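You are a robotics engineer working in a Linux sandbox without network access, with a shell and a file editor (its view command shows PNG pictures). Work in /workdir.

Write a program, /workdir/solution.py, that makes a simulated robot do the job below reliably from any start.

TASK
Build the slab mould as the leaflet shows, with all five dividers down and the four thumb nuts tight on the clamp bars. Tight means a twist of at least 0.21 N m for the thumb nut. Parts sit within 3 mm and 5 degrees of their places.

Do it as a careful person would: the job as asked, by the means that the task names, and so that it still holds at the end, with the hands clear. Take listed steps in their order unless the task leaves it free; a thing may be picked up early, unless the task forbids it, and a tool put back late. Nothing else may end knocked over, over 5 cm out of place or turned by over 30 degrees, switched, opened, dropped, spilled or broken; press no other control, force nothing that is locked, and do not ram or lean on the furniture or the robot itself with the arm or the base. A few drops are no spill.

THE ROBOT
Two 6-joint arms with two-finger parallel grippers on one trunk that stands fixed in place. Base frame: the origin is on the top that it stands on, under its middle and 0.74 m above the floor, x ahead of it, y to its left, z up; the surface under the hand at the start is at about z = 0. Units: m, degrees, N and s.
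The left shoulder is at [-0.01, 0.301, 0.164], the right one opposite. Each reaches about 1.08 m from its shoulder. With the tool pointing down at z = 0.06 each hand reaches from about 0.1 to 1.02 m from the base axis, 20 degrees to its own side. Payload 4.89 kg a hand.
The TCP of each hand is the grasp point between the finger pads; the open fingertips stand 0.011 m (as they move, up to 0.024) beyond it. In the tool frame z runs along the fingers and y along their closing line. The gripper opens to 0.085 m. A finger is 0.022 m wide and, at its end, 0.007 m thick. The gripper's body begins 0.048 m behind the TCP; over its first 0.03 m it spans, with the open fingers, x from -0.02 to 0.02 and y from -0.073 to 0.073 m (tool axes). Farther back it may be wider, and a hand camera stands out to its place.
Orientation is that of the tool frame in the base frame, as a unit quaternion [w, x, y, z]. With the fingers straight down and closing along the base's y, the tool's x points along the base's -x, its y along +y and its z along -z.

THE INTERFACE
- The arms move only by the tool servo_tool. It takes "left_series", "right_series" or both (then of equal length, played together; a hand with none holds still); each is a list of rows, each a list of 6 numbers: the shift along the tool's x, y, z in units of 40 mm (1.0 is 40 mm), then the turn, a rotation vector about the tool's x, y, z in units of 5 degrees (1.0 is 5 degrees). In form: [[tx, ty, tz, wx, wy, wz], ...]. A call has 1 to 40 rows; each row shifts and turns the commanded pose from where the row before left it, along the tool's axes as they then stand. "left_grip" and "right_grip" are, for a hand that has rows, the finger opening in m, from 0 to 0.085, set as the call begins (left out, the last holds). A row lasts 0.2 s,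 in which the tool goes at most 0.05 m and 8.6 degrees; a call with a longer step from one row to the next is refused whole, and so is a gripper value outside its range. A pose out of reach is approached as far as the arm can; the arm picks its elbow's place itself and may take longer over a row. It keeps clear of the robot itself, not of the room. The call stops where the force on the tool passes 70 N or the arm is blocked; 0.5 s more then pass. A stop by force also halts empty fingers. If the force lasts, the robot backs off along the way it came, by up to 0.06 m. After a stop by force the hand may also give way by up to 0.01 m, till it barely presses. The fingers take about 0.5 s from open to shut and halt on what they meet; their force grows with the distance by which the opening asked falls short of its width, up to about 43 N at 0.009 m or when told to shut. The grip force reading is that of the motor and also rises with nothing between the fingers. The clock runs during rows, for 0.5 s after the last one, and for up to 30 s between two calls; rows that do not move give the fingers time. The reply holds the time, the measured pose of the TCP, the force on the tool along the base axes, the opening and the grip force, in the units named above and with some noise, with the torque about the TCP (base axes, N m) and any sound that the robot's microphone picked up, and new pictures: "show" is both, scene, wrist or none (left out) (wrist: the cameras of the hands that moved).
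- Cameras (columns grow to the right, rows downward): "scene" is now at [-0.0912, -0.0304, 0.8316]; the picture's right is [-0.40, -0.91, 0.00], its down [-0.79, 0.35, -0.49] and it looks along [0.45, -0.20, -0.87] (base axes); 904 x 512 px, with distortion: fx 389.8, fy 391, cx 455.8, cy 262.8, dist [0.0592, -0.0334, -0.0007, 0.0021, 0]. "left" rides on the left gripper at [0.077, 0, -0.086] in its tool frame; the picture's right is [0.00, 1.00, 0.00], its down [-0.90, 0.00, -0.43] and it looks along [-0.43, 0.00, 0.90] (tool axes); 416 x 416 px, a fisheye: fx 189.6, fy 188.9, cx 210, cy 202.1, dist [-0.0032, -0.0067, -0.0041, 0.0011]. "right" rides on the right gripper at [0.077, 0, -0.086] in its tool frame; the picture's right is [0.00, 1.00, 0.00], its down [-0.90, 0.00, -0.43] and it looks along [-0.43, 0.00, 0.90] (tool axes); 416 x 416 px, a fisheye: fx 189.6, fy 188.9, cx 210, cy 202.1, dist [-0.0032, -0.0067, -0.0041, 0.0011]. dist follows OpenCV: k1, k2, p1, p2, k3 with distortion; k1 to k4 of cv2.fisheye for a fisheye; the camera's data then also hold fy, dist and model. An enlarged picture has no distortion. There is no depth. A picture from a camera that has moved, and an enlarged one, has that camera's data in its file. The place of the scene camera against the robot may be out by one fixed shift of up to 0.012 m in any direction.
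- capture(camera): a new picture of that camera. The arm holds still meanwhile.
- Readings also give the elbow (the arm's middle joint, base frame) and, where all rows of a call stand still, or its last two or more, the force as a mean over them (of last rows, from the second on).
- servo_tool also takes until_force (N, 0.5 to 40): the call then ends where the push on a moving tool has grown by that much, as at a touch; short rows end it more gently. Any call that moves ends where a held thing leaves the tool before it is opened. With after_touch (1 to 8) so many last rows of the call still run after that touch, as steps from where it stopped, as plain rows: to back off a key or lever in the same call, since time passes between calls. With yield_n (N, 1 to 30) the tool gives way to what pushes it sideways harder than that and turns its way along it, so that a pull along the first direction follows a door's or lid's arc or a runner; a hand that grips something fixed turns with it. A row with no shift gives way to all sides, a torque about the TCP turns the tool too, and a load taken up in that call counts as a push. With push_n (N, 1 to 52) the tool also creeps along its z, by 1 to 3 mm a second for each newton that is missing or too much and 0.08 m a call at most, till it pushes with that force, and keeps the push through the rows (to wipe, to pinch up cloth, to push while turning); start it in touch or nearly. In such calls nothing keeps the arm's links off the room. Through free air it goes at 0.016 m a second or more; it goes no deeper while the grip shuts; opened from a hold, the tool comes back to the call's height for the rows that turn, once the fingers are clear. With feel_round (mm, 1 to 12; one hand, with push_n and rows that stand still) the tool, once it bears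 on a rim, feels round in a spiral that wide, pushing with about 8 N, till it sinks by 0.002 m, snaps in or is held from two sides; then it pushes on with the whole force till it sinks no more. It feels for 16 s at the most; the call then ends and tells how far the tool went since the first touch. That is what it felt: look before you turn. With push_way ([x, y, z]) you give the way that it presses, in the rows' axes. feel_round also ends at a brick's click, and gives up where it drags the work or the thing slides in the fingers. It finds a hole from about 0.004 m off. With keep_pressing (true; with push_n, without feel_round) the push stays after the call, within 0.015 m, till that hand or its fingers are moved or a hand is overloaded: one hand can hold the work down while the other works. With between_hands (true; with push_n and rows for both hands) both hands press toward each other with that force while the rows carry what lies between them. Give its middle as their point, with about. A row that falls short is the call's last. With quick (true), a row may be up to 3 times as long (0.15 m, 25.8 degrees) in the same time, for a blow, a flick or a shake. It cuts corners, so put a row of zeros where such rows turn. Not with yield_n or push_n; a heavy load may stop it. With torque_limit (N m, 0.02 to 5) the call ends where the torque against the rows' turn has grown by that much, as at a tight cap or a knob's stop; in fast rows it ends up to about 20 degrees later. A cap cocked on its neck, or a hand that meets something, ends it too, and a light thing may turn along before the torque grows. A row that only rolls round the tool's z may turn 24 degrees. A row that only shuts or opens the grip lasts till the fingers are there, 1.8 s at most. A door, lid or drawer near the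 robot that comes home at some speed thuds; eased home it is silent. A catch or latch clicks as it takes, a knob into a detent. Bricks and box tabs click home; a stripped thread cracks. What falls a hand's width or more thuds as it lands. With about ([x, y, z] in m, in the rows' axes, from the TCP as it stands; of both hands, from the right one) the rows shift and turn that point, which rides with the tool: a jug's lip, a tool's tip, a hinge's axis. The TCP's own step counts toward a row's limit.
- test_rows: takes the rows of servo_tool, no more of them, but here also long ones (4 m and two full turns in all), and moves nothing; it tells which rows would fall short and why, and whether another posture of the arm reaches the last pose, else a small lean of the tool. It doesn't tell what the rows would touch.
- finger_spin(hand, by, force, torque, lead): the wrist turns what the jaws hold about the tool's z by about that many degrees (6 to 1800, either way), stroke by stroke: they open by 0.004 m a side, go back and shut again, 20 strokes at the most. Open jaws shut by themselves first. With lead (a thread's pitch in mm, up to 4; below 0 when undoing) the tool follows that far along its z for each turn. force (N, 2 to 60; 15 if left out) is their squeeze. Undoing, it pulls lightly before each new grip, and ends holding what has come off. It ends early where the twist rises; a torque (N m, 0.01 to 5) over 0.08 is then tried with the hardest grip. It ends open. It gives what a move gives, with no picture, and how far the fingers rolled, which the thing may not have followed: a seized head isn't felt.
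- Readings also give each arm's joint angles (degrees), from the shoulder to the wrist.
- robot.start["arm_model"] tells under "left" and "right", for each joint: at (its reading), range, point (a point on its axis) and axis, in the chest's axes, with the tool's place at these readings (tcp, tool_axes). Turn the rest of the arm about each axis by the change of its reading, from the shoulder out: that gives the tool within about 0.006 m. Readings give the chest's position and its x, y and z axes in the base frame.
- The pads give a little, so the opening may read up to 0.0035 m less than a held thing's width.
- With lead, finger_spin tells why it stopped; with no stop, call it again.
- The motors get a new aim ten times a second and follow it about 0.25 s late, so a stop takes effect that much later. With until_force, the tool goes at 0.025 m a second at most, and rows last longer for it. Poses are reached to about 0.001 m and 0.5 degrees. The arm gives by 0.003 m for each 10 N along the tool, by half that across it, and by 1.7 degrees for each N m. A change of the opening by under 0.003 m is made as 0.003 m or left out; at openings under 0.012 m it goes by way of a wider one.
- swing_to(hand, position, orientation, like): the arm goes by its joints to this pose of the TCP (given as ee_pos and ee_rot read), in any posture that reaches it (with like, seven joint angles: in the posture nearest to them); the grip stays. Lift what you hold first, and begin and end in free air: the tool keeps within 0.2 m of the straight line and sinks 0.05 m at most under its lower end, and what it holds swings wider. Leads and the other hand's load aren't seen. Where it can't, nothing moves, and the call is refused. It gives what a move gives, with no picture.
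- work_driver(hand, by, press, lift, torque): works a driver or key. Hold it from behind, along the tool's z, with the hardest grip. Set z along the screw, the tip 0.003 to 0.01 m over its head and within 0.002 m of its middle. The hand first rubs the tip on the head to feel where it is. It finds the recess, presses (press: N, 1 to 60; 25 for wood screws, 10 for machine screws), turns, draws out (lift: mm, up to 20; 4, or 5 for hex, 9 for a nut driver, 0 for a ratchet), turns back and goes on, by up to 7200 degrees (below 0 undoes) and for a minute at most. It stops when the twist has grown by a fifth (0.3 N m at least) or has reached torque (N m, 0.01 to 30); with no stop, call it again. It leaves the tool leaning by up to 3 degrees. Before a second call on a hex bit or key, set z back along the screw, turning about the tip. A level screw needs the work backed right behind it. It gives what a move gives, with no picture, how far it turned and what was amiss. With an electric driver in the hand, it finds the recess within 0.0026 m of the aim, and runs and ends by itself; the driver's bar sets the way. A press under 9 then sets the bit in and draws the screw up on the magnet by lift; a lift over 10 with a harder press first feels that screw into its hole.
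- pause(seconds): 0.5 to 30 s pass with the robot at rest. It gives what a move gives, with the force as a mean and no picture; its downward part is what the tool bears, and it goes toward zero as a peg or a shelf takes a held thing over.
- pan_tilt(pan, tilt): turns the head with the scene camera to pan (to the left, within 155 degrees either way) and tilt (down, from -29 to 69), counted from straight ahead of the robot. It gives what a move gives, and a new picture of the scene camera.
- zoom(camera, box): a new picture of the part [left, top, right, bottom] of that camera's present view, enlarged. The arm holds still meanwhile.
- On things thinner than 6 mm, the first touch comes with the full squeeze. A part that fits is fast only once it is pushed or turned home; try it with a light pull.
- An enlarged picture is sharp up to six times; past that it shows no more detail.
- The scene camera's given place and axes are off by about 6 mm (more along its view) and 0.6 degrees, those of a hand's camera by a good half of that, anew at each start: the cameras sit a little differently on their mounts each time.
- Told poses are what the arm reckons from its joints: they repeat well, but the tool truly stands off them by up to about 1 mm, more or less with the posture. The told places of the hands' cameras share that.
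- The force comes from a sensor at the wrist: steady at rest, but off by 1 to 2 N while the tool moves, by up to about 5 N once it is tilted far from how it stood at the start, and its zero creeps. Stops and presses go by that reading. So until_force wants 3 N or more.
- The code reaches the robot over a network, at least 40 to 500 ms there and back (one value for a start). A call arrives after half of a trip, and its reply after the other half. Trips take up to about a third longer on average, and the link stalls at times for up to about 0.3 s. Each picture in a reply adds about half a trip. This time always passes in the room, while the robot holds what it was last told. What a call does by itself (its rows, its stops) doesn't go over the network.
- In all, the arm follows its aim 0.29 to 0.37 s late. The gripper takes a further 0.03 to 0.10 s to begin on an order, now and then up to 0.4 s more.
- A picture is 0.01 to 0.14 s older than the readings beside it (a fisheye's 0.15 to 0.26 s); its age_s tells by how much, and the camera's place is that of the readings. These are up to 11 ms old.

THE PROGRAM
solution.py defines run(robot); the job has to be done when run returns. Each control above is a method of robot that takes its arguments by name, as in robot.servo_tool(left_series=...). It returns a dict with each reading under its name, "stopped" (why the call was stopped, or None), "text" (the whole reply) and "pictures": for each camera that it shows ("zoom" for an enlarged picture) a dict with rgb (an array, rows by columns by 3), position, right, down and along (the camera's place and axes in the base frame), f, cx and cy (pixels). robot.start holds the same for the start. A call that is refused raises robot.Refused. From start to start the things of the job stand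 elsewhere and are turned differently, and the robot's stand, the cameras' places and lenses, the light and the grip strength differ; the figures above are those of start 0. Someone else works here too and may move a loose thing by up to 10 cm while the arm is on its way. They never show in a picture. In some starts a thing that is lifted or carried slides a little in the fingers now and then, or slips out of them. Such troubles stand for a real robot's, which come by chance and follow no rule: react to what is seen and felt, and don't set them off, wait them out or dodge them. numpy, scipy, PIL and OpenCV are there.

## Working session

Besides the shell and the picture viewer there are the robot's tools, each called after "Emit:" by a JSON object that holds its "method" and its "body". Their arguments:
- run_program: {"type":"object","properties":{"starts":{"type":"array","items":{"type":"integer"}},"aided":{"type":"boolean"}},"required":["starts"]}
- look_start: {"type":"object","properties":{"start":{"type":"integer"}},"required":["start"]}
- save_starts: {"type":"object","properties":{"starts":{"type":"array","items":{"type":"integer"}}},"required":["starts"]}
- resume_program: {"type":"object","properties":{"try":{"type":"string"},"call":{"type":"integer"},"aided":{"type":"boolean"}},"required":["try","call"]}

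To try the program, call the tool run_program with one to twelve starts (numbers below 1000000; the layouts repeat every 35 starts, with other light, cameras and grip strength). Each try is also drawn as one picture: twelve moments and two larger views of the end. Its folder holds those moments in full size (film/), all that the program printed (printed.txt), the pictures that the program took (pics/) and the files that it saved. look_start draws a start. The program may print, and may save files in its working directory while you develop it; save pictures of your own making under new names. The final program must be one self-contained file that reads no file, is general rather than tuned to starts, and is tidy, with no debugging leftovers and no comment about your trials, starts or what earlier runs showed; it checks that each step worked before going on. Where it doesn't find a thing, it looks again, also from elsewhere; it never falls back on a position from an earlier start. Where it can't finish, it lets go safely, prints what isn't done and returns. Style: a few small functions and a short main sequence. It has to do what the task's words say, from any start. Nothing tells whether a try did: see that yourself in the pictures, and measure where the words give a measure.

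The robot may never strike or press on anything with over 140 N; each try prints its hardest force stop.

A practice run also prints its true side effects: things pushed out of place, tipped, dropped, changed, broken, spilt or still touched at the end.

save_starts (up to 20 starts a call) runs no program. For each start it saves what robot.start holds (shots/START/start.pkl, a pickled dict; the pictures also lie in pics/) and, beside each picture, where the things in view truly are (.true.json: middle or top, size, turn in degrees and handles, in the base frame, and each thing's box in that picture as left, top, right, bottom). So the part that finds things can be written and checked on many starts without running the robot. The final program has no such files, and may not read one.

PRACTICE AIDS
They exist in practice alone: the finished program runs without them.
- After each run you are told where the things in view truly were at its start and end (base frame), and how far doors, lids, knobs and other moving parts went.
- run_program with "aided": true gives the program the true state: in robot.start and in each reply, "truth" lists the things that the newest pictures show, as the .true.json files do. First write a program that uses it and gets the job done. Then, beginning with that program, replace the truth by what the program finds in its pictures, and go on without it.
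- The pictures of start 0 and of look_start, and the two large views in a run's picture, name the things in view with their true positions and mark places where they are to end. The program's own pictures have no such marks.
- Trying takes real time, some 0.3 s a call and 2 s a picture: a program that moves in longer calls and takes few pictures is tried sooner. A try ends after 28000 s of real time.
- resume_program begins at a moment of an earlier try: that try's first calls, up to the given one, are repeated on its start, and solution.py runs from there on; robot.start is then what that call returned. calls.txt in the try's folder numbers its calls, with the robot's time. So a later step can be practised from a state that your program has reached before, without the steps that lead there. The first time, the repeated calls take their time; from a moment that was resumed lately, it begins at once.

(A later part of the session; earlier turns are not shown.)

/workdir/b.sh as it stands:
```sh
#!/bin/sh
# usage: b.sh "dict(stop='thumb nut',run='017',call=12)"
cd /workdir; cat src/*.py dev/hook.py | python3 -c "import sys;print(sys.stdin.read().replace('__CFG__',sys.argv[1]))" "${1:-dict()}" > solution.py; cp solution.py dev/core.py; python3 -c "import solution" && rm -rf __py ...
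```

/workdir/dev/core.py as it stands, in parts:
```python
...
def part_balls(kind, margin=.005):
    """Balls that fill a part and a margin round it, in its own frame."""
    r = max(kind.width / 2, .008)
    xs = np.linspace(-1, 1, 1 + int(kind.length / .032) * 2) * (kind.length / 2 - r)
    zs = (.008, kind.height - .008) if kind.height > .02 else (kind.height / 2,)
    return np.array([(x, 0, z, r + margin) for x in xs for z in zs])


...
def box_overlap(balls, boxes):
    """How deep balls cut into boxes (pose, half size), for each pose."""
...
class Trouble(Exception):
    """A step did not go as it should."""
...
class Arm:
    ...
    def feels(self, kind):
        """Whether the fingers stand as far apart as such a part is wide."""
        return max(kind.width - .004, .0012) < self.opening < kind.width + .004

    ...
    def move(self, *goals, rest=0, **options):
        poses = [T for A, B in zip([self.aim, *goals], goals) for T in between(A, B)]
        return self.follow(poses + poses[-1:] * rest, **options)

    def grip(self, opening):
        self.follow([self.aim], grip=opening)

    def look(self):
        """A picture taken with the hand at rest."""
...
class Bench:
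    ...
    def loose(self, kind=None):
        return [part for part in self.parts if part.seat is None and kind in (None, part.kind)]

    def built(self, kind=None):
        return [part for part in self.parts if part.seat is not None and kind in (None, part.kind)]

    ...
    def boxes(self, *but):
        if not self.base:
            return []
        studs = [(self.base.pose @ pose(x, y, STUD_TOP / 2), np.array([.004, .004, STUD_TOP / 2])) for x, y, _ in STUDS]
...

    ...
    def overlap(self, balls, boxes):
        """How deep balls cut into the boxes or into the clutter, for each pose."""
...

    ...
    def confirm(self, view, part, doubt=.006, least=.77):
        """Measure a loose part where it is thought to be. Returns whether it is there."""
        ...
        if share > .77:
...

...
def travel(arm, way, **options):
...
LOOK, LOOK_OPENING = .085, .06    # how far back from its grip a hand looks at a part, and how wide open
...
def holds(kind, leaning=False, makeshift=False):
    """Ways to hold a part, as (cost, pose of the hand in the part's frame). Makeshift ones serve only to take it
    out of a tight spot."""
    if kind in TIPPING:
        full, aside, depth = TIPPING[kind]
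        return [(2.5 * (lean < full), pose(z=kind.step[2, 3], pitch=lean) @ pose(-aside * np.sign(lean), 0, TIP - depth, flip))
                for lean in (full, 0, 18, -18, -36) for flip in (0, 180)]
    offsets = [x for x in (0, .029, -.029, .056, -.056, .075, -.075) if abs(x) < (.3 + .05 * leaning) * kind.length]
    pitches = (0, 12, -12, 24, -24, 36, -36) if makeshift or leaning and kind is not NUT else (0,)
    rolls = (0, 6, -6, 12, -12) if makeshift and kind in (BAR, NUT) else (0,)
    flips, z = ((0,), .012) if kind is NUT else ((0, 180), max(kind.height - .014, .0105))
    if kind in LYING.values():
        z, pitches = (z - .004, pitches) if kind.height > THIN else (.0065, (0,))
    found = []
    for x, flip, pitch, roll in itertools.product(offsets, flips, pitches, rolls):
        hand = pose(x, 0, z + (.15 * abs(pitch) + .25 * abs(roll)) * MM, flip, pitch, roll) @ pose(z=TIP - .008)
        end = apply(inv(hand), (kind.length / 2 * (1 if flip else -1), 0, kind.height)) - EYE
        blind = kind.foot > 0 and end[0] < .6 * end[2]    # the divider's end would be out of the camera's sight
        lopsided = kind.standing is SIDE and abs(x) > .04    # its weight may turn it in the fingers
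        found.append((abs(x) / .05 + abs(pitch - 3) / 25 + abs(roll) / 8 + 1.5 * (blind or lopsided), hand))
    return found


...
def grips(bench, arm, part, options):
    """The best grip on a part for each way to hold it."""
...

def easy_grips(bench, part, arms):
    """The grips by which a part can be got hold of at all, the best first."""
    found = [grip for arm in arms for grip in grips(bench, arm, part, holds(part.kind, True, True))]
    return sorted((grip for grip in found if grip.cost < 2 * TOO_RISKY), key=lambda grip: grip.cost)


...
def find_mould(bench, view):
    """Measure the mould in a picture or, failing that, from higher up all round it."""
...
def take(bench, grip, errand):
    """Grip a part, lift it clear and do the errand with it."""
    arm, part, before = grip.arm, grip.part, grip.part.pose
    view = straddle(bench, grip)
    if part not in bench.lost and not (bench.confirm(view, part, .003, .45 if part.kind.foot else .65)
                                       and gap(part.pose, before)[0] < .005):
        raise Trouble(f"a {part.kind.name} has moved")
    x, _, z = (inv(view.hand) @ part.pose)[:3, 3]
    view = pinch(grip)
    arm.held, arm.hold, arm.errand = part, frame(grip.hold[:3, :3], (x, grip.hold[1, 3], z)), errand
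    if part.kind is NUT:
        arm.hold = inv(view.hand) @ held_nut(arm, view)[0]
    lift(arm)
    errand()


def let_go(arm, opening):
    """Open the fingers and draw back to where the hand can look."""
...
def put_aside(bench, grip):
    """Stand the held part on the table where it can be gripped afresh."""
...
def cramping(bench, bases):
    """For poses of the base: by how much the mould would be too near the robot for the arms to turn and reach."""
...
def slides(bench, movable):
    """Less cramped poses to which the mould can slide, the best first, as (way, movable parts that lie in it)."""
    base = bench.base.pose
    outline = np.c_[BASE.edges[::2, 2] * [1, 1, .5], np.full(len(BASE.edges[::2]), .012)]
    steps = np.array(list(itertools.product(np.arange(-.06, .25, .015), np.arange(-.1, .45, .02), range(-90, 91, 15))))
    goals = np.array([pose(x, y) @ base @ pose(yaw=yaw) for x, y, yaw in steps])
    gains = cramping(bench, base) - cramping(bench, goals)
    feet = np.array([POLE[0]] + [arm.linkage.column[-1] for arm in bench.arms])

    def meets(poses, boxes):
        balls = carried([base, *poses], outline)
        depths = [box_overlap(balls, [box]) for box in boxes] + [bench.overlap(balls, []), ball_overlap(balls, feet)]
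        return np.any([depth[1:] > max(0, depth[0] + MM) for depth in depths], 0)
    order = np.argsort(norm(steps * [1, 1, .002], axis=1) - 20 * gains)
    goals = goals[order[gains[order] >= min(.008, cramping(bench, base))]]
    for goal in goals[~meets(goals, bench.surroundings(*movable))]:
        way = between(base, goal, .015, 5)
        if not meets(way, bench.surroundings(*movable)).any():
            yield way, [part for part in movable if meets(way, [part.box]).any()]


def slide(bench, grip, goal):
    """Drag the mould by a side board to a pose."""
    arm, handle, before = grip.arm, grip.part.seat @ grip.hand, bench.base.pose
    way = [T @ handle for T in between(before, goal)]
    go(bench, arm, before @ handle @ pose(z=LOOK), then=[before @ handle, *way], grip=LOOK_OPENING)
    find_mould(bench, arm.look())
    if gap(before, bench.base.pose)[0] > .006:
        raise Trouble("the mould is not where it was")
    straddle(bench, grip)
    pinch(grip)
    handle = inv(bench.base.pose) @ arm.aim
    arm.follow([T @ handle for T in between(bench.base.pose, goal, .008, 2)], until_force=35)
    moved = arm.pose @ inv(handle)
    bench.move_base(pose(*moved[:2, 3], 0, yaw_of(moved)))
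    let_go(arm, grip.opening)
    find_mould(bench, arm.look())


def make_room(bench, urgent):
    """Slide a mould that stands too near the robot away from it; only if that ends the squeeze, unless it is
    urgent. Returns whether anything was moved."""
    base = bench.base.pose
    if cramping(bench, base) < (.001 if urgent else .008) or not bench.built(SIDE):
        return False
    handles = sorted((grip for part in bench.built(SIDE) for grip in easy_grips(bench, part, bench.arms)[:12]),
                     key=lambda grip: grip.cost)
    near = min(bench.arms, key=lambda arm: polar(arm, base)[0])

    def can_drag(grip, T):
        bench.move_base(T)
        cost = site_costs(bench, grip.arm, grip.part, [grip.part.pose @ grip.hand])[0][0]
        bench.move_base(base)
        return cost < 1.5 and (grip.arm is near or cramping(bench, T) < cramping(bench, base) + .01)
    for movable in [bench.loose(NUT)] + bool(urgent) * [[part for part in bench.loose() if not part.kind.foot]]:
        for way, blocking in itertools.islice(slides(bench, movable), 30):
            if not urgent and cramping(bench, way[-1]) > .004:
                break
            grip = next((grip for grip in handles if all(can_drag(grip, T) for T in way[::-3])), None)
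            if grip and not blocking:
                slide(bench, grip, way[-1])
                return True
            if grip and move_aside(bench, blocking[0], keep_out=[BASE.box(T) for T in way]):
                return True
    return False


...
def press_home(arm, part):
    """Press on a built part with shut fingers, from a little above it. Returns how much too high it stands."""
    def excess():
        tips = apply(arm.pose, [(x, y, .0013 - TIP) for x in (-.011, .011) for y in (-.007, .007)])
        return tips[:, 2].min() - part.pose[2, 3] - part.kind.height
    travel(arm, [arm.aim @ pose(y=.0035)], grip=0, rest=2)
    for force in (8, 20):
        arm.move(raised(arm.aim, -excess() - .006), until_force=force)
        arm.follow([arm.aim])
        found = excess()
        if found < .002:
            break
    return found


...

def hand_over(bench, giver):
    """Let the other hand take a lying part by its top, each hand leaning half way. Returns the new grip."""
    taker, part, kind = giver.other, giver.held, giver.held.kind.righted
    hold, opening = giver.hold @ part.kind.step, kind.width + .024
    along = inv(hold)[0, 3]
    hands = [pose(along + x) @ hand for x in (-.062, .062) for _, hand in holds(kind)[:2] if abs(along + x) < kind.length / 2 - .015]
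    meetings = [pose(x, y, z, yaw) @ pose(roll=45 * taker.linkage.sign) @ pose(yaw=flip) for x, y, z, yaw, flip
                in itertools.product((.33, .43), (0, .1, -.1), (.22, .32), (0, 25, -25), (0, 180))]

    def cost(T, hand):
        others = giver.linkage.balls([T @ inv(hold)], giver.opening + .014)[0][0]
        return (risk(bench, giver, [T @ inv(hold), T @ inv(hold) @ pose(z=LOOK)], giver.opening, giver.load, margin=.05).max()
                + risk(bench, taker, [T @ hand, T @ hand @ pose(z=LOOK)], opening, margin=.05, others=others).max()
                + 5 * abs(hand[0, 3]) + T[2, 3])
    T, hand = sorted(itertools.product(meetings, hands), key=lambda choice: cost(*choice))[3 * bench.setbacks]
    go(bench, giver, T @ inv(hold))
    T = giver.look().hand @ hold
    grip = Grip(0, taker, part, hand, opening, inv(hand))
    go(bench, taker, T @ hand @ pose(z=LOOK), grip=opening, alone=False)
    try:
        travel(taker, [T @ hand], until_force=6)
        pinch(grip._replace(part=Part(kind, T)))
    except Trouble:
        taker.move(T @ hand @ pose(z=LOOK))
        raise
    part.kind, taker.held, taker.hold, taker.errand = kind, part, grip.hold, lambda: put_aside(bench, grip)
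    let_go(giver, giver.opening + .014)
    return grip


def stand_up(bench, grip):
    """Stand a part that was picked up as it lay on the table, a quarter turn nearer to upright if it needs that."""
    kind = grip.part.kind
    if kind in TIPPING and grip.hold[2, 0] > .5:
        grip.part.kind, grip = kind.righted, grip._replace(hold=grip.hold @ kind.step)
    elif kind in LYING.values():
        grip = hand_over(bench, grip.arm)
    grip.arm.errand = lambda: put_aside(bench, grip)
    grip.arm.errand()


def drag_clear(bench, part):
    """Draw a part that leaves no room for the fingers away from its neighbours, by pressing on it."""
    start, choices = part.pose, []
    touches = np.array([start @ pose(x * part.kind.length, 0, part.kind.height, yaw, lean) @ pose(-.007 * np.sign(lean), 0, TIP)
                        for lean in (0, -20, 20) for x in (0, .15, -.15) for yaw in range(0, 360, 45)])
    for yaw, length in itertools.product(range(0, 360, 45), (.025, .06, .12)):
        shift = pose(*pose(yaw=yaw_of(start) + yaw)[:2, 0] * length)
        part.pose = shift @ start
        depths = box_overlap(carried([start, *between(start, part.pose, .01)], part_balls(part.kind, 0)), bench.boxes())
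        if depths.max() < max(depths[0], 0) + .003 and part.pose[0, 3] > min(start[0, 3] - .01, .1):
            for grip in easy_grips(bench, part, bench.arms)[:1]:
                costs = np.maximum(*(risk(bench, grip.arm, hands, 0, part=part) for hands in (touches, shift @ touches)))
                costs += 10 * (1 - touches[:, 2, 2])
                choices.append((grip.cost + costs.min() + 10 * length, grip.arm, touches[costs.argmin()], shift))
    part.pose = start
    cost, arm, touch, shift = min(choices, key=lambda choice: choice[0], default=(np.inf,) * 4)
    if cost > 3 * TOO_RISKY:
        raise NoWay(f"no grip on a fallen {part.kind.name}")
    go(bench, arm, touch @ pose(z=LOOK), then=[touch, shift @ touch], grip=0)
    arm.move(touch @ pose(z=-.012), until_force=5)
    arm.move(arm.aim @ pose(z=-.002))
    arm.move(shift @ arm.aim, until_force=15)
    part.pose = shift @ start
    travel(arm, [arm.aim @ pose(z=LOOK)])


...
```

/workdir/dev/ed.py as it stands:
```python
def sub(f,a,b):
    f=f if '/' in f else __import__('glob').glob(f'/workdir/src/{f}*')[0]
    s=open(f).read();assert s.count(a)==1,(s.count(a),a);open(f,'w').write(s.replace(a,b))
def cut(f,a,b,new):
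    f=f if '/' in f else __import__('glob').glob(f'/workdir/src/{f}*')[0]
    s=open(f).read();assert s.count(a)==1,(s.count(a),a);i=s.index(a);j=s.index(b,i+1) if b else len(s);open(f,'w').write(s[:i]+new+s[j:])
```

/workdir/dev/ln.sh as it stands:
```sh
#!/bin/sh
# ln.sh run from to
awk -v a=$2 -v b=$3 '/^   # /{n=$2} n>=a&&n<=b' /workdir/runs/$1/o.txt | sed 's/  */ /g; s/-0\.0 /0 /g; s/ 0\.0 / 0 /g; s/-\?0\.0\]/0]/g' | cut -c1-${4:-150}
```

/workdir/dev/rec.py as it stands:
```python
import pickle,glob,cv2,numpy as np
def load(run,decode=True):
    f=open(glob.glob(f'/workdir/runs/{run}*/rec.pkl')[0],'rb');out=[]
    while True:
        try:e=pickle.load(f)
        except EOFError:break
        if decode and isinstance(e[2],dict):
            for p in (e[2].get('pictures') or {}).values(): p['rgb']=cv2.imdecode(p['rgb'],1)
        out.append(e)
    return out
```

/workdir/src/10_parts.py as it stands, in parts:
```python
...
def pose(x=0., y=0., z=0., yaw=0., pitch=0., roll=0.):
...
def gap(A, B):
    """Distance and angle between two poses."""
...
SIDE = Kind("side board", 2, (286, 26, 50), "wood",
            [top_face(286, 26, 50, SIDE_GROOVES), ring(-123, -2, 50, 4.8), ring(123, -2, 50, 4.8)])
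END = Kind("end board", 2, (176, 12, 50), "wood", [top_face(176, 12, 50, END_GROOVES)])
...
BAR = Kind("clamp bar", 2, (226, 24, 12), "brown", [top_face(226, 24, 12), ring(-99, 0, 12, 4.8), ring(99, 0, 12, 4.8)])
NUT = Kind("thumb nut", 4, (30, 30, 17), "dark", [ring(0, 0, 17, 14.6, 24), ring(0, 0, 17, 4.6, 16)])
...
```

View /workdir/runs/045_start137/film.png

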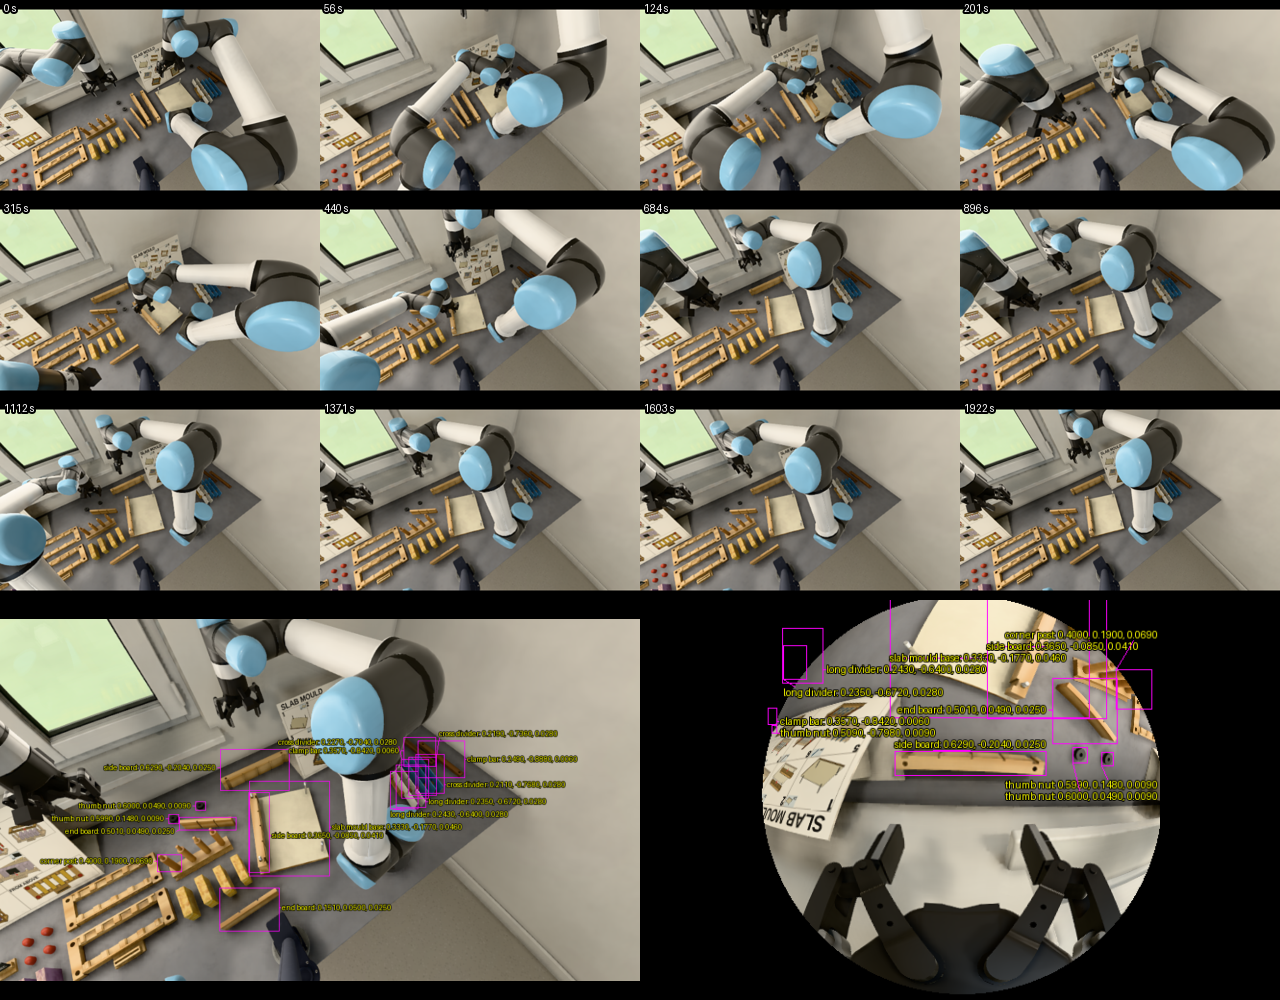

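```bash
cd /workdir/dev; cat > /tmp/d.py <<'E'
import sys;sys.path.insert(0,'/workdir/dev')
from rv import *
run='045_start137'
for tag in ('c203','c245'):
    b=load_ck(run,tag)
    part=(b.lost or b.loose(SIDE))[0]
    print(tag,e6(part.pose),'bumps',[e6(T) for T,_ in b.bumps]);print([(e6(T),h) for T,h in b.room])
    for arm in b.arms:
      gs=sorted(grips(b,arm,part,holds(SIDE,True,True)),key=lambda g:g.cost)[:3]
      for g in gs:
        hand=part.pose@g.hand
        print(arm.side,'%.1f'%g.cost,e6(g.hand))
        for z,o in((0,.033),(LOOK,LOOK_OPENING),(LOOK,.04)):
            balls,own=arm.linkage.balls([hand@pose(z=z)],o)
            out=[]
            for i,box in enumerate(b.boxes(part)+b.bumps):
                d=[box_overlap(balls[:,k:k+1],[box])[0] for k in range(balls.shape[1])]
                if max(d)>-.002: out.append((e6(box[0]),int(np.argmax(d)),balls[0,np.argmax(d)].round(3).tolist(),round(max(d)*1e3,1)))
            print('   ',z,o,'own %.3f'%own[0],'clut %.3f'%b.overlap(balls,[])[0],out)
E
python3 /tmp/d.py
```

```text
c203 [627.1 -53.1 0.0 | 88.3 0.0 0.0] bumps ['[625.4 -102.3 42.4 | 89.3 0.1 -0.1]', '[577.4 -101.8 42.4 | 89.3 0.1 -0.1]']
[('[568.6 -507.5 130.0 | 3.0 30.0 0.0]', array([0.004, 0.218, 0.15 ])), ('[663.4 -502.5 130.0 | 3.0 -8.7 0.0]', array([0.004, 0.218, 0.132])), ('[603.0 605.8 130.0 | 0.0 30.0 0.0]', array([0.004, 0.218, 0.15 ])), ('[698.0 605.8 130.0 | 0.0 -8.7 0.0]', array([0.004, 0.218, 0.132])), ('[1242.0 0.0 0.0 | 0.0 0.0 0.0]', array([0.53, 2.  , 2.  ])), ('[742.0 749.1 178.0 | 0.0 0.0 0.0]', array([0.055, 1.   , 0.025])), ('[0.0 -1450.9 0.0 | 0.0 0.0 0.0]', array([2.   , 0.495, 2.   ]))]
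left 7.6 [0.0 0.0 53.0 | 180.0 0.0 0.0]
    0 0.033 own -0.151 clut -0.035 []
    0.085 0.06 own -0.145 clut -0.082 [('[742.0 749.1 178.0 | 0.0 0.0 0.0]', 28, [0.682, -0.049, 0.209, 0.013], np.float64(5.3))]
    0.085 0.04 own -0.145 clut -0.082 [('[742.0 749.1 178.0 | 0.0 0.0 0.0]', 28, [0.68, -0.049, 0.209, 0.013], np.float64(4.0))]
left 7.6 [-29.0 0.0 53.0 | 180.0 0.0 0.0]
    0 0.033 own -0.147 clut -0.012 []
    0.085 0.06 own -0.127 clut -0.077 [('[742.0 749.1 178.0 | 0.0 0.0 0.0]', 28, [0.681, -0.078, 0.209, 0.013], np.float64(4.8))]
    0.085 0.04 own -0.127 clut -0.077 [('[742.0 749.1 178.0 | 0.0 0.0 0.0]', 28, [0.679, -0.078, 0.209, 0.013], np.float64(3.3))]
left 7.7 [0.0 0.0 53.0 | 0.0 0.0 0.0]
    0 0.033 own -0.099 clut -0.035 []
    0.085 0.06 own -0.099 clut -0.082 [('[742.0 749.1 178.0 | 0.0 0.0 0.0]', 14, [0.682, -0.049, 0.209, 0.013], np.float64(5.3))]
    0.085 0.04 own -0.099 clut -0.082 [('[742.0 749.1 178.0 | 0.0 0.0 0.0]', 14, [0.68, -0.049, 0.209, 0.013], np.float64(4.0))]
right 7.6 [0.0 0.0 53.0 | 0.0 0.0 0.0]
    0 0.033 own -0.162 clut -0.035 []
    0.085 0.06 own -0.163 clut -0.182 [('[742.0 749.1 178.0 | 0.0 0.0 0.0]', 14, [0.682, -0.049, 0.209, 0.013], np.float64(5.3))]
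    0.085 0.04 own -0.163 clut -0.182 [('[742.0 749.1 178.0 | 0.0 0.0 0.0]', 14, [0.68, -0.049, 0.209, 0.013], np.float64(4.0))]
right 7.6 [-29.0 0.0 53.0 | 0.0 0.0 0.0]
    0 0.033 own -0.162 clut -0.012 []
    0.085 0.06 own -0.162 clut -0.194 [('[742.0 749.1 178.0 | 0.0 0.0 0.0]', 14, [0.681, -0.078, 0.209, 0.013], np.float64(4.8))]
    0.085 0.04 own -0.162 clut -0.195 [('[742.0 749.1 178.0 | 0.0 0.0 0.0]', 14, [0.679, -0.078, 0.209, 0.013], np.float64(3.3))]
right 7.7 [0.0 0.0 53.0 | 180.0 0.0 0.0]
    0 0.033 own -0.108 clut -0.035 []
    0.085 0.06 own -0.108 clut -0.182 [('[742.0 749.1 178.0 | 0.0 0.0 0.0]', 28, [0.682, -0.049, 0.209, 0.013], np.float64(5.3))]
    0.085 0.04 own -0.108 clut -0.182 [('[742.0 749.1 178.0 | 0.0 0.0 0.0]', 28, [0.68, -0.049, 0.209, 0.013], np.float64(4.0))]
c245 [627.7 -192.6 0.0 | 88.7 0.0 0.0] bumps ['[625.4 -102.3 42.4 | 89.3 0.1 -0.1]', '[577.4 -101.8 42.4 | 89.3 0.1 -0.1]']
[('[568.6 -507.5 130.0 | 3.0 30.0 0.0]', array([0.004, 0.218, 0.15 ])), ('[663.4 -502.5 130.0 | 3.0 -8.7 0.0]', array([0.004, 0.218, 0.132])), ('[603.0 605.8 130.0 | 0.0 30.0 0.0]', array([0.004, 0.218, 0.15 ])), ('[698.0 605.8 130.0 | 0.0 -8.7 0.0]', array([0.004, 0.218, 0.132])), ('[1242.0 0.0 0.0 | 0.0 0.0 0.0]', array([0.53, 2.  , 2.  ])), ('[742.0 749.1 178.0 | 0.0 0.0 0.0]', array([0.055, 1.   , 0.025])), ('[0.0 -1450.9 0.0 | 0.0 0.0 0.0]', array([2.   , 0.495, 2.   ]))]
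left 7.9 [0.0 0.0 53.0 | 180.0 0.0 0.0]
    0 0.033 own -0.071 clut -0.062 []
    0.085 0.06 own -0.051 clut -0.063 [('[742.0 749.1 178.0 | 0.0 0.0 0.0]', 28, [0.683, -0.188, 0.209, 0.013], np.float64(5.7))]
    0.085 0.04 own -0.051 clut -0.063 [('[742.0 749.1 178.0 | 0.0 0.0 0.0]', 28, [0.681, -0.188, 0.209, 0.013], np.float64(4.4))]
left 8.1 [-29.0 0.0 53.0 | 180.0 0.0 0.0]
    0 0.033 own -0.050 clut -0.063 []
    0.085 0.06 own -0.031 clut -0.063 [('[742.0 749.1 178.0 | 0.0 0.0 0.0]', 28, [0.682, -0.217, 0.209, 0.013], np.float64(5.3))]
    0.085 0.04 own -0.031 clut -0.063 [('[742.0 749.1 178.0 | 0.0 0.0 0.0]', 28, [0.68, -0.217, 0.209, 0.013], np.float64(3.9))]
left 8.9 [29.0 0.0 53.0 | 180.0 0.0 0.0]
    0 0.033 own -0.091 clut -0.044 []
    0.085 0.06 own -0.071 clut -0.066 [('[742.0 749.1 178.0 | 0.0 0.0 0.0]', 28, [0.683, -0.159, 0.209, 0.013], np.float64(6.0))]
    0.085 0.04 own -0.071 clut -0.066 [('[742.0 749.1 178.0 | 0.0 0.0 0.0]', 28, [0.681, -0.159, 0.209, 0.013], np.float64(4.8))]
right 8.1 [0.0 0.0 53.0 | 180.0 0.0 0.0]
    0 0.033 own -0.134 clut -0.081 []
    0.085 0.06 own -0.134 clut -0.250 [('[742.0 749.1 178.0 | 0.0 0.0 0.0]', 28, [0.683, -0.188, 0.209, 0.013], np.float64(5.7))]
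    0.085 0.04 own -0.134 clut -0.250 [('[742.0 749.1 178.0 | 0.0 0.0 0.0]', 28, [0.681, -0.188, 0.209, 0.013], np.float64(4.4))]
right 8.2 [-29.0 0.0 53.0 | 180.0 0.0 0.0]
    0 0.033 own -0.139 clut -0.245 []
    0.085 0.06 own -0.139 clut -0.261 [('[742.0 749.1 178.0 | 0.0 0.0 0.0]', 28, [0.682, -0.217, 0.209, 0.013], np.float64(5.3))]
    0.085 0.04 own -0.139 clut -0.261 [('[742.0 749.1 178.0 | 0.0 0.0 0.0]', 28, [0.68, -0.217, 0.209, 0.013], np.float64(3.9))]
right 8.9 [29.0 0.0 53.0 | 0.0 0.0 0.0]
    0 0.033 own -0.162 clut -0.044 []
    0.085 0.06 own -0.162 clut -0.242 [('[742.0 749.1 178.0 | 0.0 0.0 0.0]', 14, [0.683, -0.159, 0.209, 0.013], np.float64(6.0))]
    0.085 0.04 own -0.162 clut -0.242 [('[742.0 749.1 178.0 | 0.0 0.0 0.0]', 14, [0.681, -0.159, 0.209, 0.013], np.float64(4.8))]
```

```bash
cd /workdir; dev/ln.sh 045_start93 66 150 | grep -e slide -e mould -e 'force=35' | cut -c1-210; dev/ln.sh 045_start131 425 449 | cut -c1-170;  dev/ln.sh 045_start39 141 167 | cut -c1-170
```

```text
 mould 0.98 [333.1 -303.4 0 | -87.1 0 0] s0(0.1 -0.1 -0.0)
> slide grip 0.2 left side board[236.1 -308.4 16.0 | -87.1 0 0] hand[0.0 0 53.0 | 0 0.0 0] o40 [363.1 -243.4 0 | -87.1 0 0]
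 mould 0.95 [332.9 -303.5 0 | -87.1 0 0] s0(0.0 -0.2 -0.0)
 # 74 t163 L 9 until_force=35 [265.7 -249.6 69.1 | -87.7 -0.3 -0.2] F -4.0 -3.7 0.5 M -0.19 0.04 -0.47 w27.2 
 mould 0.93 [362.1 -253.7 0 | -90.7 0 0] s0(-1.1 -0.1 0.2)
> slide grip 0.2 left side board[265.0 -251.5 16.0 | -90.5 0 0] hand[0.0 0 53.0 | 0 0.0 0] o40 [347.1 -253.7 0 | -75.7 0 0]
 mould 0.90 [362.1 -254.0 0 | -90.8 0 0] s0(-1.1 -0.1 0.2)
 # 86 t180 L 8 until_force=35 [252.9 -275.7 69.5 | -77.0 0.3 -0.1] F 3.0 3.9 0.3 M 0 0.2 -0.58 w28.5 
 mould 0.51 [347.7 -255.1 0 | -77.2 0 0] s0(-1.1 -0.1 0.2)
 mould 0.74 [347.7 -261.7 0 | -82.3 0 0] s0(-1.1 0.9 -0.6)
 mould 0.93 [347.7 -261.9 0 | -82.5 0 0] s0(-1.0 0.9 -0.5)
> slide grip 0.2 left side board[252.3 -273.5 16.0 | -83.0 0 0] hand[0.0 0 53.0 | 0 0.0 0] o40 [332.7 -261.9 0 | -67.5 0 0]
 mould 0.85 [347.6 -262.0 0 | -82.6 0 0] s0(-0.8 0.8 -0.4)
 # 98 t198 L 8 until_force=35 [243.0 -297.4 69.3 | -69.3 0.1 0.1] F 1.9 3.7 0.3 M -0.07 0.08 -0.53 w28.5 
 mould 0.45 [333.1 -263.4 0 | -68.9 0 0] s0(-0.8 0.8 -0.4)
 mould 0.62 [333.1 -263.4 0 | -68.9 0 0] s0(-0.8 0.8 -0.4)
 mould 0.94 [335.8 -271.7 0 | -75.1 0 0] s0(-0.6 0.8 -0.3)
> slide grip 0.1 left side board[242.7 -295.9 16.0 | -75.4 0 0] hand[0.0 0 53.0 | 0 0.0 0] o40 [320.8 -271.7 0 | -60.1 0 0]
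 mould 0.85 [335.6 -271.5 0 | -75.2 0 0] s0(-0.5 0.6 -0.2)
 # 110 t215 L 8 until_force=35 [236.9 -317.5 69.4 | -61.7 0.4 0] F 1.4 5.8 2.5 M -0.16 0.13 -0.5 w28.8 
 mould 0.43 [321.6 -271.5 0 | -61.5 0 0] s0(-0.5 0.6 -0.2)
 mould 0.58 [321.6 -271.5 0 | -61.5 0 0] s0(-0.5 0.6 -0.2)
 mould 0.95 [326.3 -281.3 0 | -68.6 0 0] s0(-0.2 0.5 -0.1)
> slide grip 0.1 left side board[236.4 -316.2 16.0 | -68.7 0 0] hand[0.0 0 53.0 | 0 0.0 0] o40 [311.3 -261.3 0 | -53.6 0 0]
 mould 0.84 [326.2 -281.4 0 | -68.7 0 0] s0(0 0.3 0.1)
 # 122 t233 L 8 until_force=35 [232.9 -318.5 69.3 | -55.3 -0.1 0.1] F 4.8 0.3 0.6 M -0.05 0.16 -0.9 w30.7 
 mould 0.40 [312.6 -263.6 0 | -55.3 0 0] s0(0 0.3 0.1)
 mould 0.40 [312.6 -263.6 0 | -55.3 0 0] s0(0 0.3 0.1)
 mould 0.99 [321.7 -280.3 0 | -67.1 0 0] s0(-0.1 0.2 0.2)
> slide grip 0.1 left side board[232.5 -317.9 16.0 | -66.9 0 0] hand[0.0 0 53.0 | 0 0.0 0] o40 [306.7 -260.3 0 | -52.1 0 0]
 mould 0.88 [321.8 -280.2 0 | -67.1 0 0] s0(-0.2 0 0.3)
 # 134 t250 L 8 until_force=35 [229.7 -319.9 69.4 | -53.6 0.1 0.1] F 3.8 0 1.5 M 0.07 0.06 -0.81 w30.7 
 mould 0.37 [308.2 -262.8 0 | -53.9 0 0] s0(-0.2 0 0.3)
 mould 0.44 [308.2 -262.8 0 | -53.9 0 0] s0(-0.2 0 0.3)
 mould 1.00 [317.6 -279.3 0 | -65.5 0 0] s0(-0.6 0 0.4)
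> slide grip 0.1 left side board[229.0 -319.0 16.0 | -65.2 0 0] hand[0.0 0 53.0 | 0 0.0 0] o40 [317.6 -239.3 0 | -65.5 0 0]
 mould 0.93 [317.8 -279.4 0 | -65.5 0 0] s0(-0.7 -0.1 0.4)
 # 146 t267 L 6 until_force=35 [227.7 -279.9 69.4 | -66.1 -0.4 -0.3] F 0 -6.2 0.4 M -0.13 -0.04 -0.53 w26.7 
 mould 0.92 [318.8 -246.3 0 | -68.5 0 0] s0(-1.0 -0.2 0.5)
 # 425 t919 R 1 [357.8 -558.5 129.5 | 0.3 -0.1 -0.1] F 0.2 0.4 -0.3 M -0.05 0.05 -0.01 w24.0 
 # 426 t920 R 1 LOOK [357.8 -558.5 129.5 | 0.3 -0.1 -0.1] F 0.12 0.41 -0.25 M -0.05 0.03 0 w24.0 
 err [0.6 0.5 -0.1 | -0.2 0.1 0.1]
 # 427 t921 R 1 [358.5 -557.5 129.4 | 0.8 -0.2 -0.1] F 0.5 0.4 -0.2 M -0.03 0.09 0 w24.0 
 # 428 t922 R 1 LOOK [358.5 -557.6 129.4 | 0.8 -0.2 -0.1] F 0.45 0.39 -0.28 M -0.03 0.1 0 w24.0 
 # 429 t924 R 1 until_force=6 [358.6 -557.2 120.9 | 0.7 0 -0.1] F 0.4 1.1 0.2 M 0.01 0.08 -0.1 w24.0 
 # 430 t925 R 1 LOOK [358.5 -557.3 120.9 | 0.6 -0.2 -0.1] F 0.33 1.27 0.11 M -0.02 0.05 -0.09 w24.0 
 # 431 t927 R 1 until_force=6 [358.6 -557.6 113.0 | 0.5 0 0] F 2.3 3.2 1.8 M 0.06 0.18 -0.15 w24.0 
 # 432 t928 R 1 LOOK [358.6 -557.6 112.9 | 0.5 -0.1 0] F 2.25 3.15 1.5 M 0.08 0.16 -0.15 w24.0 
 # 433 t930 R 1 until_force=7 [358.8 -557.4 102.0 | 0.7 0.2 0] F 0.5 2.0 1.9 M -0.01 0.06 -0.28 w24.0 STOP touch 
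 # 434 t931 R 1 LOOK [358.8 -557.4 102.2 | 0.7 0.1 -0.2] F 1.05 1.01 1.2 M -0.03 0.28 -0.03 w24.0 
> wiggle right 0.002 0.002
 # 435 t938 R 30 [359.2 -557.5 99.0 | 0.7 0.1 0] F 2.76 3.08 4.26 M 0.1 0.34 -0.24 w24.0 
 # 436 t940 R 1 until_force=12 [359.1 -557.4 97.1 | 0.7 0.1 -0.1] F 0.6 0.4 0.9 M -0.02 0.09 -0.02 w24.0 STOP touch 
 # 437 t941 R 1 LOOK [359.1 -557.4 97.1 | 0.7 0.1 -0.1] F 0.47 0.19 0.53 M -0.02 0.05 -0.01 w24.0 
 # 438 t942 R 1 grip=0.038 [358.3 -558.4 96.8 | 0.7 -0.3 -0.3] F 0.39 0.31 0.25 M -0.03 0.11 0 w37.5 
 # 439 t944 R 1 [358.2 -558.1 131.5 | 0.7 -0.3 -0.5] F 0.7 0.3 -0.6 M -0.01 0.12 -0.02 w37.5 
 # 440 t945 R 3 grip=0.0 [358.2 -554.1 131.7 | 0.7 0.1 -0.1] F 0.56 0.12 0.03 M 0.01 0.1 -0.01 w0.0 
 # 441 t948 R 1 until_force=8 [358.5 -554.2 105.3 | 0.7 0.1 -0.1] F 0.7 0 1.6 M -0.05 0.08 0.02 w0.0 STOP touch 
 # 442 t949 R 1 [358.4 -554.2 105.3 | 0.7 0.1 -0.2] F 0.67 0.17 1.19 M -0.03 0.09 0.01 w0.0 
 # 443 t950 R 1 until_force=20 [358.4 -554.1 104.8 | 0.7 0.1 -0.1] F 0.4 0.6 0.6 M -0.06 0.07 0.01 w0.0 STOP touch 
 # 444 t952 R 1 [358.4 -554.1 104.9 | 0.7 0.1 -0.1] F 0.38 0.42 0.54 M -0.04 0.09 0.01 w0.0 
excess 3.2
 # 445 t953 R 3 grip=0.038 [357.9 -558.0 147.2 | 0.7 0.1 -0.2] F 0.03 0.77 0.31 M -0.03 0.11 0 w38.1 
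 # 446 t956 R 2 until_force=6 [358.3 -558.0 97.1 | 0.7 0.1 -0.1] F 0.3 0 0.4 M 0.03 0.07 0.02 w38.1 
 # 447 t958 R 1 grip=0.0 [358.2 -557.5 97.1 | 0.7 0.1 -0.2] F 0.32 0.66 0.61 M 0.04 0.05 -0.03 w24.0 
 # 448 t959 R 1 LOOK [358.2 -557.5 97.1 | 0.7 0.1 -0.2] F 0.29 0.01 0.45 M 0.05 0.06 -0.01 w24.0 
!! TROUBLE a clamp bar does not sit as it should
> back_off
 # 449 t962 R 2 until_force=15 [358.4 -557.5 157.7 | 0.7 0.1 -0.2] F 0.5 0.2 -1.0 M -0.01 0.09 -0.01 w24.0 
===== clamp bar call 449 t 962.3 cpu 153
> put_aside grip 1.0 right clamp bar[329.6 -558.0 66.0 | -179.4 0 0] hand[-29.0 0 27.5 | 180.0 0 0] o38
> set_down grip 1.0 right clamp bar[329.6 -558.8 45.0 | -179.2 0.1 0.1] hand[-29.0 0 27.5 | 180.0 0 0] o38 [150.0 -700.0 0 | 90.0 0 0]
 # 141 t270 L 1 LOOK [208.6 -365.4 124.2 | -100.6 0.1 -0.3] F 0.1 0.46 -0.26 M -0.07 -0.02 0.01 w12.0 
 err [-0.5 -0.5 -0.2 | 0.1 0.1 -0.2]
 # 142 t271 L 1 [209.6 -365.9 123.8 | -100.6 0.1 -0.3] F 0.1 0.2 -0.3 M -0.03 0.01 0.01 w12.0 
 # 143 t272 L 1 LOOK [209.6 -365.9 123.9 | -100.6 0.1 -0.3] F -0.05 0.43 -0.07 M -0.08 -0.01 0.01 w12.0 
 err [-0.1 0.5 -0.5 | 0.1 0 -0.2]
 # 144 t273 L 1 until_force=6 [209.7 -365.7 116.2 | -100.5 -0.2 -0.3] F -0.5 1.2 1.3 M -0.2 -0.04 -0.01 w12.0 
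 # 145 t274 L 1 LOOK [209.6 -365.7 116.0 | -100.6 0 -0.3] F -0.19 0.67 1.01 M -0.15 0.03 0 w12.0 
 # 146 t275 L 1 until_force=6 [209.7 -366.0 107.4 | -100.5 -0.2 -0.3] F -0.1 1.2 1.3 M -0.18 0 0.0 w12.0 
 # 147 t276 L 1 LOOK [209.7 -366.0 107.4 | -100.6 0 -0.3] F -0.07 0.85 1.06 M -0.19 0.03 0.01 w12.0 
 # 148 t278 L 1 until_force=7 [209.8 -366.8 85.1 | -100.6 -0.1 -0.2] F 0 1.1 1.4 M -0.25 -0.02 0.01 w12.0 STOP touch 
 # 149 t279 L 1 LOOK [209.8 -366.8 85.1 | -100.6 0 -0.3] F 0.05 0.67 1.01 M -0.21 0 0.02 w12.0 
> wiggle left 0.002 0.002
 # 150 t285 L 30 [209.9 -366.9 85.0 | -100.6 0.2 -0.1] F -0.6 -2.2 8.02 M -0.02 -0.08 0.03 w12.0 
 # 151 t286 L 1 until_force=12 [209.8 -367.4 83.2 | -100.6 0.3 -0.2] F -0.4 -1.8 -1.4 M -0.19 0.02 -0.02 w12.0 STOP touch 
 # 152 t287 L 1 LOOK [209.6 -366.9 84.4 | -100.7 0.1 -0.2] F -0.33 -2.74 -1.72 M -0.18 -0.02 -0.08 w12.0 
> wiggle left 0.002 0.002
 # 153 t294 L 30 [209.6 -366.6 81.5 | -100.6 0.1 -0.2] F -0.29 0.39 2.03 M -0.08 -0.01 0 w12.0 
 # 154 t296 L 1 until_force=18 [209.7 -367.5 73.9 | -100.6 -0.2 0.1] F -1.4 1.4 18.6 M -0.18 -0.03 0.01 w12.0 
 # 155 t296 L 1 LOOK [209.7 -367.5 73.8 | -100.6 -0.1 0.1] F -1.21 1.64 18.49 M -0.11 -0.01 0.02 w12.0 
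 # 156 t298 L 1 grip=0.026 [209.7 -367.5 73.9 | -100.6 -0.2 0] F -0.24 0.42 0.51 M -0.12 -0.06 0.02 w26.4 
 # 157 t299 L 1 [210.3 -366.2 99.6 | -100.6 0 -0.4] F 0.1 0.7 -0.3 M -0.11 0.02 0 w26.4 
 # 158 t301 L 3 grip=0.0 [211.4 -366.9 100.1 | -100.1 0.1 -0.8] F -4.78 1.8 0.36 M -0.04 0.18 0.25 w12.0 
 # 159 t302 L 1 until_force=8 [211.3 -367.1 100.1 | -100.2 0.1 -0.7] F -2.8 2.3 0.2 M -0.03 0.11 0.2 w12.0 STOP touch 
 # 160 t303 L 1 [211.5 -367.2 100.1 | -100.1 0.1 -0.8] F -4.18 1.49 0.03 M -0.1 0.11 0.26 w12.0 
 # 161 t304 L 1 until_force=20 [211.6 -367.9 93.8 | -100.0 0 -0.5] F -5.5 3.8 18.5 M 0.03 0.15 0.23 w12.4 
 # 162 t305 L 1 [211.6 -368.0 93.8 | -100.0 0 -0.5] F -5.37 4.15 18.57 M -0.02 0.16 0.23 w12.4 
excess 4.0
 # 163 t306 L 3 grip=0.026 [209.6 -366.7 123.9 | -100.6 0.3 -0.2] F -0.12 0.71 0.13 M -0.07 -0.02 -0.01 w25.6 
 # 164 t309 L 2 until_force=6 [210.2 -366.0 74.0 | -100.6 0.3 -0.2] F -0.7 0.7 0.7 M -0.12 -0.1 0 w25.6 
 # 165 t310 L 1 grip=0.0 [210.2 -366.0 74.2 | -100.4 0.3 -0.2] F -0.25 0.69 0.85 M -0.05 0.01 0.04 w12.0 
 # 166 t311 L 1 LOOK [210.2 -366.0 74.2 | -100.4 0.3 -0.2] F -0.22 0.75 1.07 M -0.07 -0.08 0.03 w12.0 
!! TROUBLE a end board does not sit as it should
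> back_off
 # 167 t316 L 3 until_force=15 [209.8 -366.0 178.0 | -100.6 0.3 -0.2] F -0.1 0.7 -0.9 M -0.1 -0.02 -0.01 w12.0 
===== end board call 167 t 315.8 cpu 56
> put_aside grip 0.8 left end board[203.1 -394.0 16.0 | -100.4 0 0] hand[-29.0 0 53.0 | 0 0.0 0] o26
> set_down grip 0.8 left end board[204.7 -393.9 40.4 | -100.4 0.2 -0.2] hand[-29.0 0 53.0 | 0 0.0 0] o26 [150.0 -250.0 0 | -100.4 0 0]
```

```bash
cd /workdir; cp -r src src_bak5; cat > /tmp/e.py <<'E'
import sys; sys.path.insert(0,'/workdir/dev')
from ed import *
sub('55','part_balls(part.kind, 0)), bench.boxes())','part_balls(part.kind, 0)), bench.boxes(part))')
sub('55','''    except Trouble:
        taker.move(T @ hand @ pose(z=LOOK))
        raise
''','''    except Trouble:    # the part sits askew in the fingers, so it has to be laid down and gripped afresh
        taker.move(T @ hand @ pose(z=LOOK))
        giver.errand = lambda: put_aside(bench, first)
        raise
''')
sub('55','''def hand_over(bench, giver):
    """Let the other hand take a lying part by its top, each hand leaning half way. Returns the new grip."""
    taker, part, kind = giver.other, giver.held, giver.held.kind.righted
''','''def hand_over(bench, first):
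    """Let the other hand take a lying part by its top, each hand leaning half way. Returns the new grip."""
    giver, taker, part, kind = first.arm, first.arm.other, first.part, first.part.kind.righted
''')
sub('55','hand_over(bench, grip.arm)','hand_over(bench, grip)')
sub('40','''    rolls = (0, 6, -6, 12, -12) if makeshift and kind in (BAR, NUT) else (0,)
''','''    most_roll = {SIDE: 12, END: 6, BAR: 12, NUT: 12}.get(kind, 0) * makeshift
    rolls = range(-most_roll, most_roll + 1, 6)
''')
sub('50','''    handles = sorted((grip for part in bench.built(SIDE) for grip in easy_grips(bench, part, bench.arms)[:12]),
                     key=lambda grip: grip.cost)
''','''    options = holds(SIDE, leaning=True)
    handles = sorted((grip for part in bench.built(SIDE) for grip in easy_grips(bench, part, bench.arms, options)[:12]),
                     key=lambda grip: grip.cost)
''')
sub('40','''def easy_grips(bench, part, arms):
    """The grips by which a part can be got hold of at all, the best first."""
    found = [grip for arm in arms for grip in grips(bench, arm, part, holds(part.kind, True, True))]
''','''def easy_grips(bench, part, arms, options=None):
    """The grips by which a part can be got hold of at all, the best first."""
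    found = [grip for arm in arms for grip in grips(bench, arm, part, options or holds(part.kind, True, True))]
''')
sub('50','''    let_go(arm, grip.opening)
    find_mould(bench, arm.look())
''','''    let_go(arm, grip.opening)
    find_mould(bench, arm.look())
    if gap(bench.base.pose, goal)[1] > max(8, .7 * gap(before, goal)[1]):
        raise Trouble("the mould did not turn with the hand")
''')
sub('50','norm(steps * [1, 1, .002], axis=1)','norm(steps * [1, 1, .002 * 2 ** bench.setbacks], axis=1)')
sub('50','''    if cramping(bench, base) < (.001 if urgent else .008) or not bench.built(SIDE):
''','''    if cramping(bench, base) < (.001 if urgent else .008) or not bench.built(SIDE) or bench.setbacks > 2 and not urgent:
''')
sub('50','''    travel(arm, [arm.aim @ pose(y=.0035)], grip=0, rest=2)
''','''    travel(arm, [arm.aim @ pose(y=.0035)], grip=0, rest=2)
    if arm.feels(part.kind):    # it stands so high that it reaches between the fingers
        return np.inf
''')
sub('50','''    if part not in bench.lost and not (bench.confirm(view, part, .003, .45 if part.kind.foot else .65)
                                       and gap(part.pose, before)[0] < .005):
''','''    least = .45 if part.kind.foot or bench.setbacks else .65
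    if part not in bench.lost and not (bench.confirm(view, part, .003, least) and gap(part.pose, before)[0] < .005):
''')
E
python3 /tmp/e.py; ./b.sh "dict(run='045_start137',call=203,stop='end board',most=200)"
```

```text
(no output)
```

Emit:
{"method": "resume_program", "body": {"try": "045_start137", "call": 203}}

```text
start 137: the program ran to its end; ended at 531 s after 45 calls; force stops 0; side effects: none; picture: runs/046_start137/film.png
truly, at the start (base frame, m): slab mould base middle [0.286, -0.451, 0.046], turned -6.0 degrees; side board middle [0.355, -0.245, 0.025], turned -4.0 degrees; end board middle [0.318, -0.124, 0.025], turned 5.0 degrees; clamp bar middle [0.357, -0.842, 0.006], turned 0.0 degrees; side board middle [0.373, -0.174, 0.025], turned 178.0 degrees; end board middle [0.27, -0.052, 0.025], turned -174.0 degrees; clamp bar middle [0.249, -0.888, 0.006], turned 1.0 degrees; long divider middle [0.243, -0.64, 0.028], turned -14.0 degrees; long divider middle [0.235, -0.672, 0.028], turned -14.0 degrees; cross divider middle [0.227, -0.704, 0.028], turned -14.0 degrees; cross divider middle [0.219, -0.736, 0.028], turned -14.0 degrees; cross divider middle [0.211, -0.768, 0.028], turned -14.0 degrees; thumb nut middle [0.525, -0.065, 0.009], turned 120.0 degrees; thumb nut middle [0.445, -0.079, 0.009], turned -115.0 degrees; thumb nut middle [0.509, -0.798, 0.009], turned -137.0 degrees; corner post middle [0.4, 0.04, 0.069], turned -90.0 degrees
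truly, at the end (base frame, m): slab mould base middle [0.333, -0.177, 0.046], turned -20.0 degrees; side board middle [0.301, -0.268, 0.041], turned -19.0 degrees; end board middle [0.501, 0.049, 0.025], turned 60.0 degrees; clamp bar middle [0.357, -0.842, 0.006], turned 0.0 degrees; side board middle [0.365, -0.085, 0.041], turned 160.0 degrees; end board middle [0.151, 0.05, 0.025], turned -90.0 degrees; clamp bar middle [0.249, -0.888, 0.006], turned 1.0 degrees; long divider middle [0.243, -0.64, 0.028], turned -14.0 degrees; long divider middle [0.235, -0.672, 0.028], turned -14.0 degrees; cross divider middle [0.227, -0.704, 0.028], turned -14.0 degrees; cross divider middle [0.219, -0.736, 0.028], turned -14.0 degrees; cross divider middle [0.211, -0.768, 0.028], turned -14.0 degrees; thumb nut middle [0.525, -0.065, 0.009], turned 120.0 degrees; thumb nut middle [0.55, -0.001, 0.009], turned -144.0 degrees; thumb nut middle [0.509, -0.798, 0.009], turned -137.0 degrees; new calendula soap bar middle [0.273, 0.024, 0.03], turned -1.0 degrees
```

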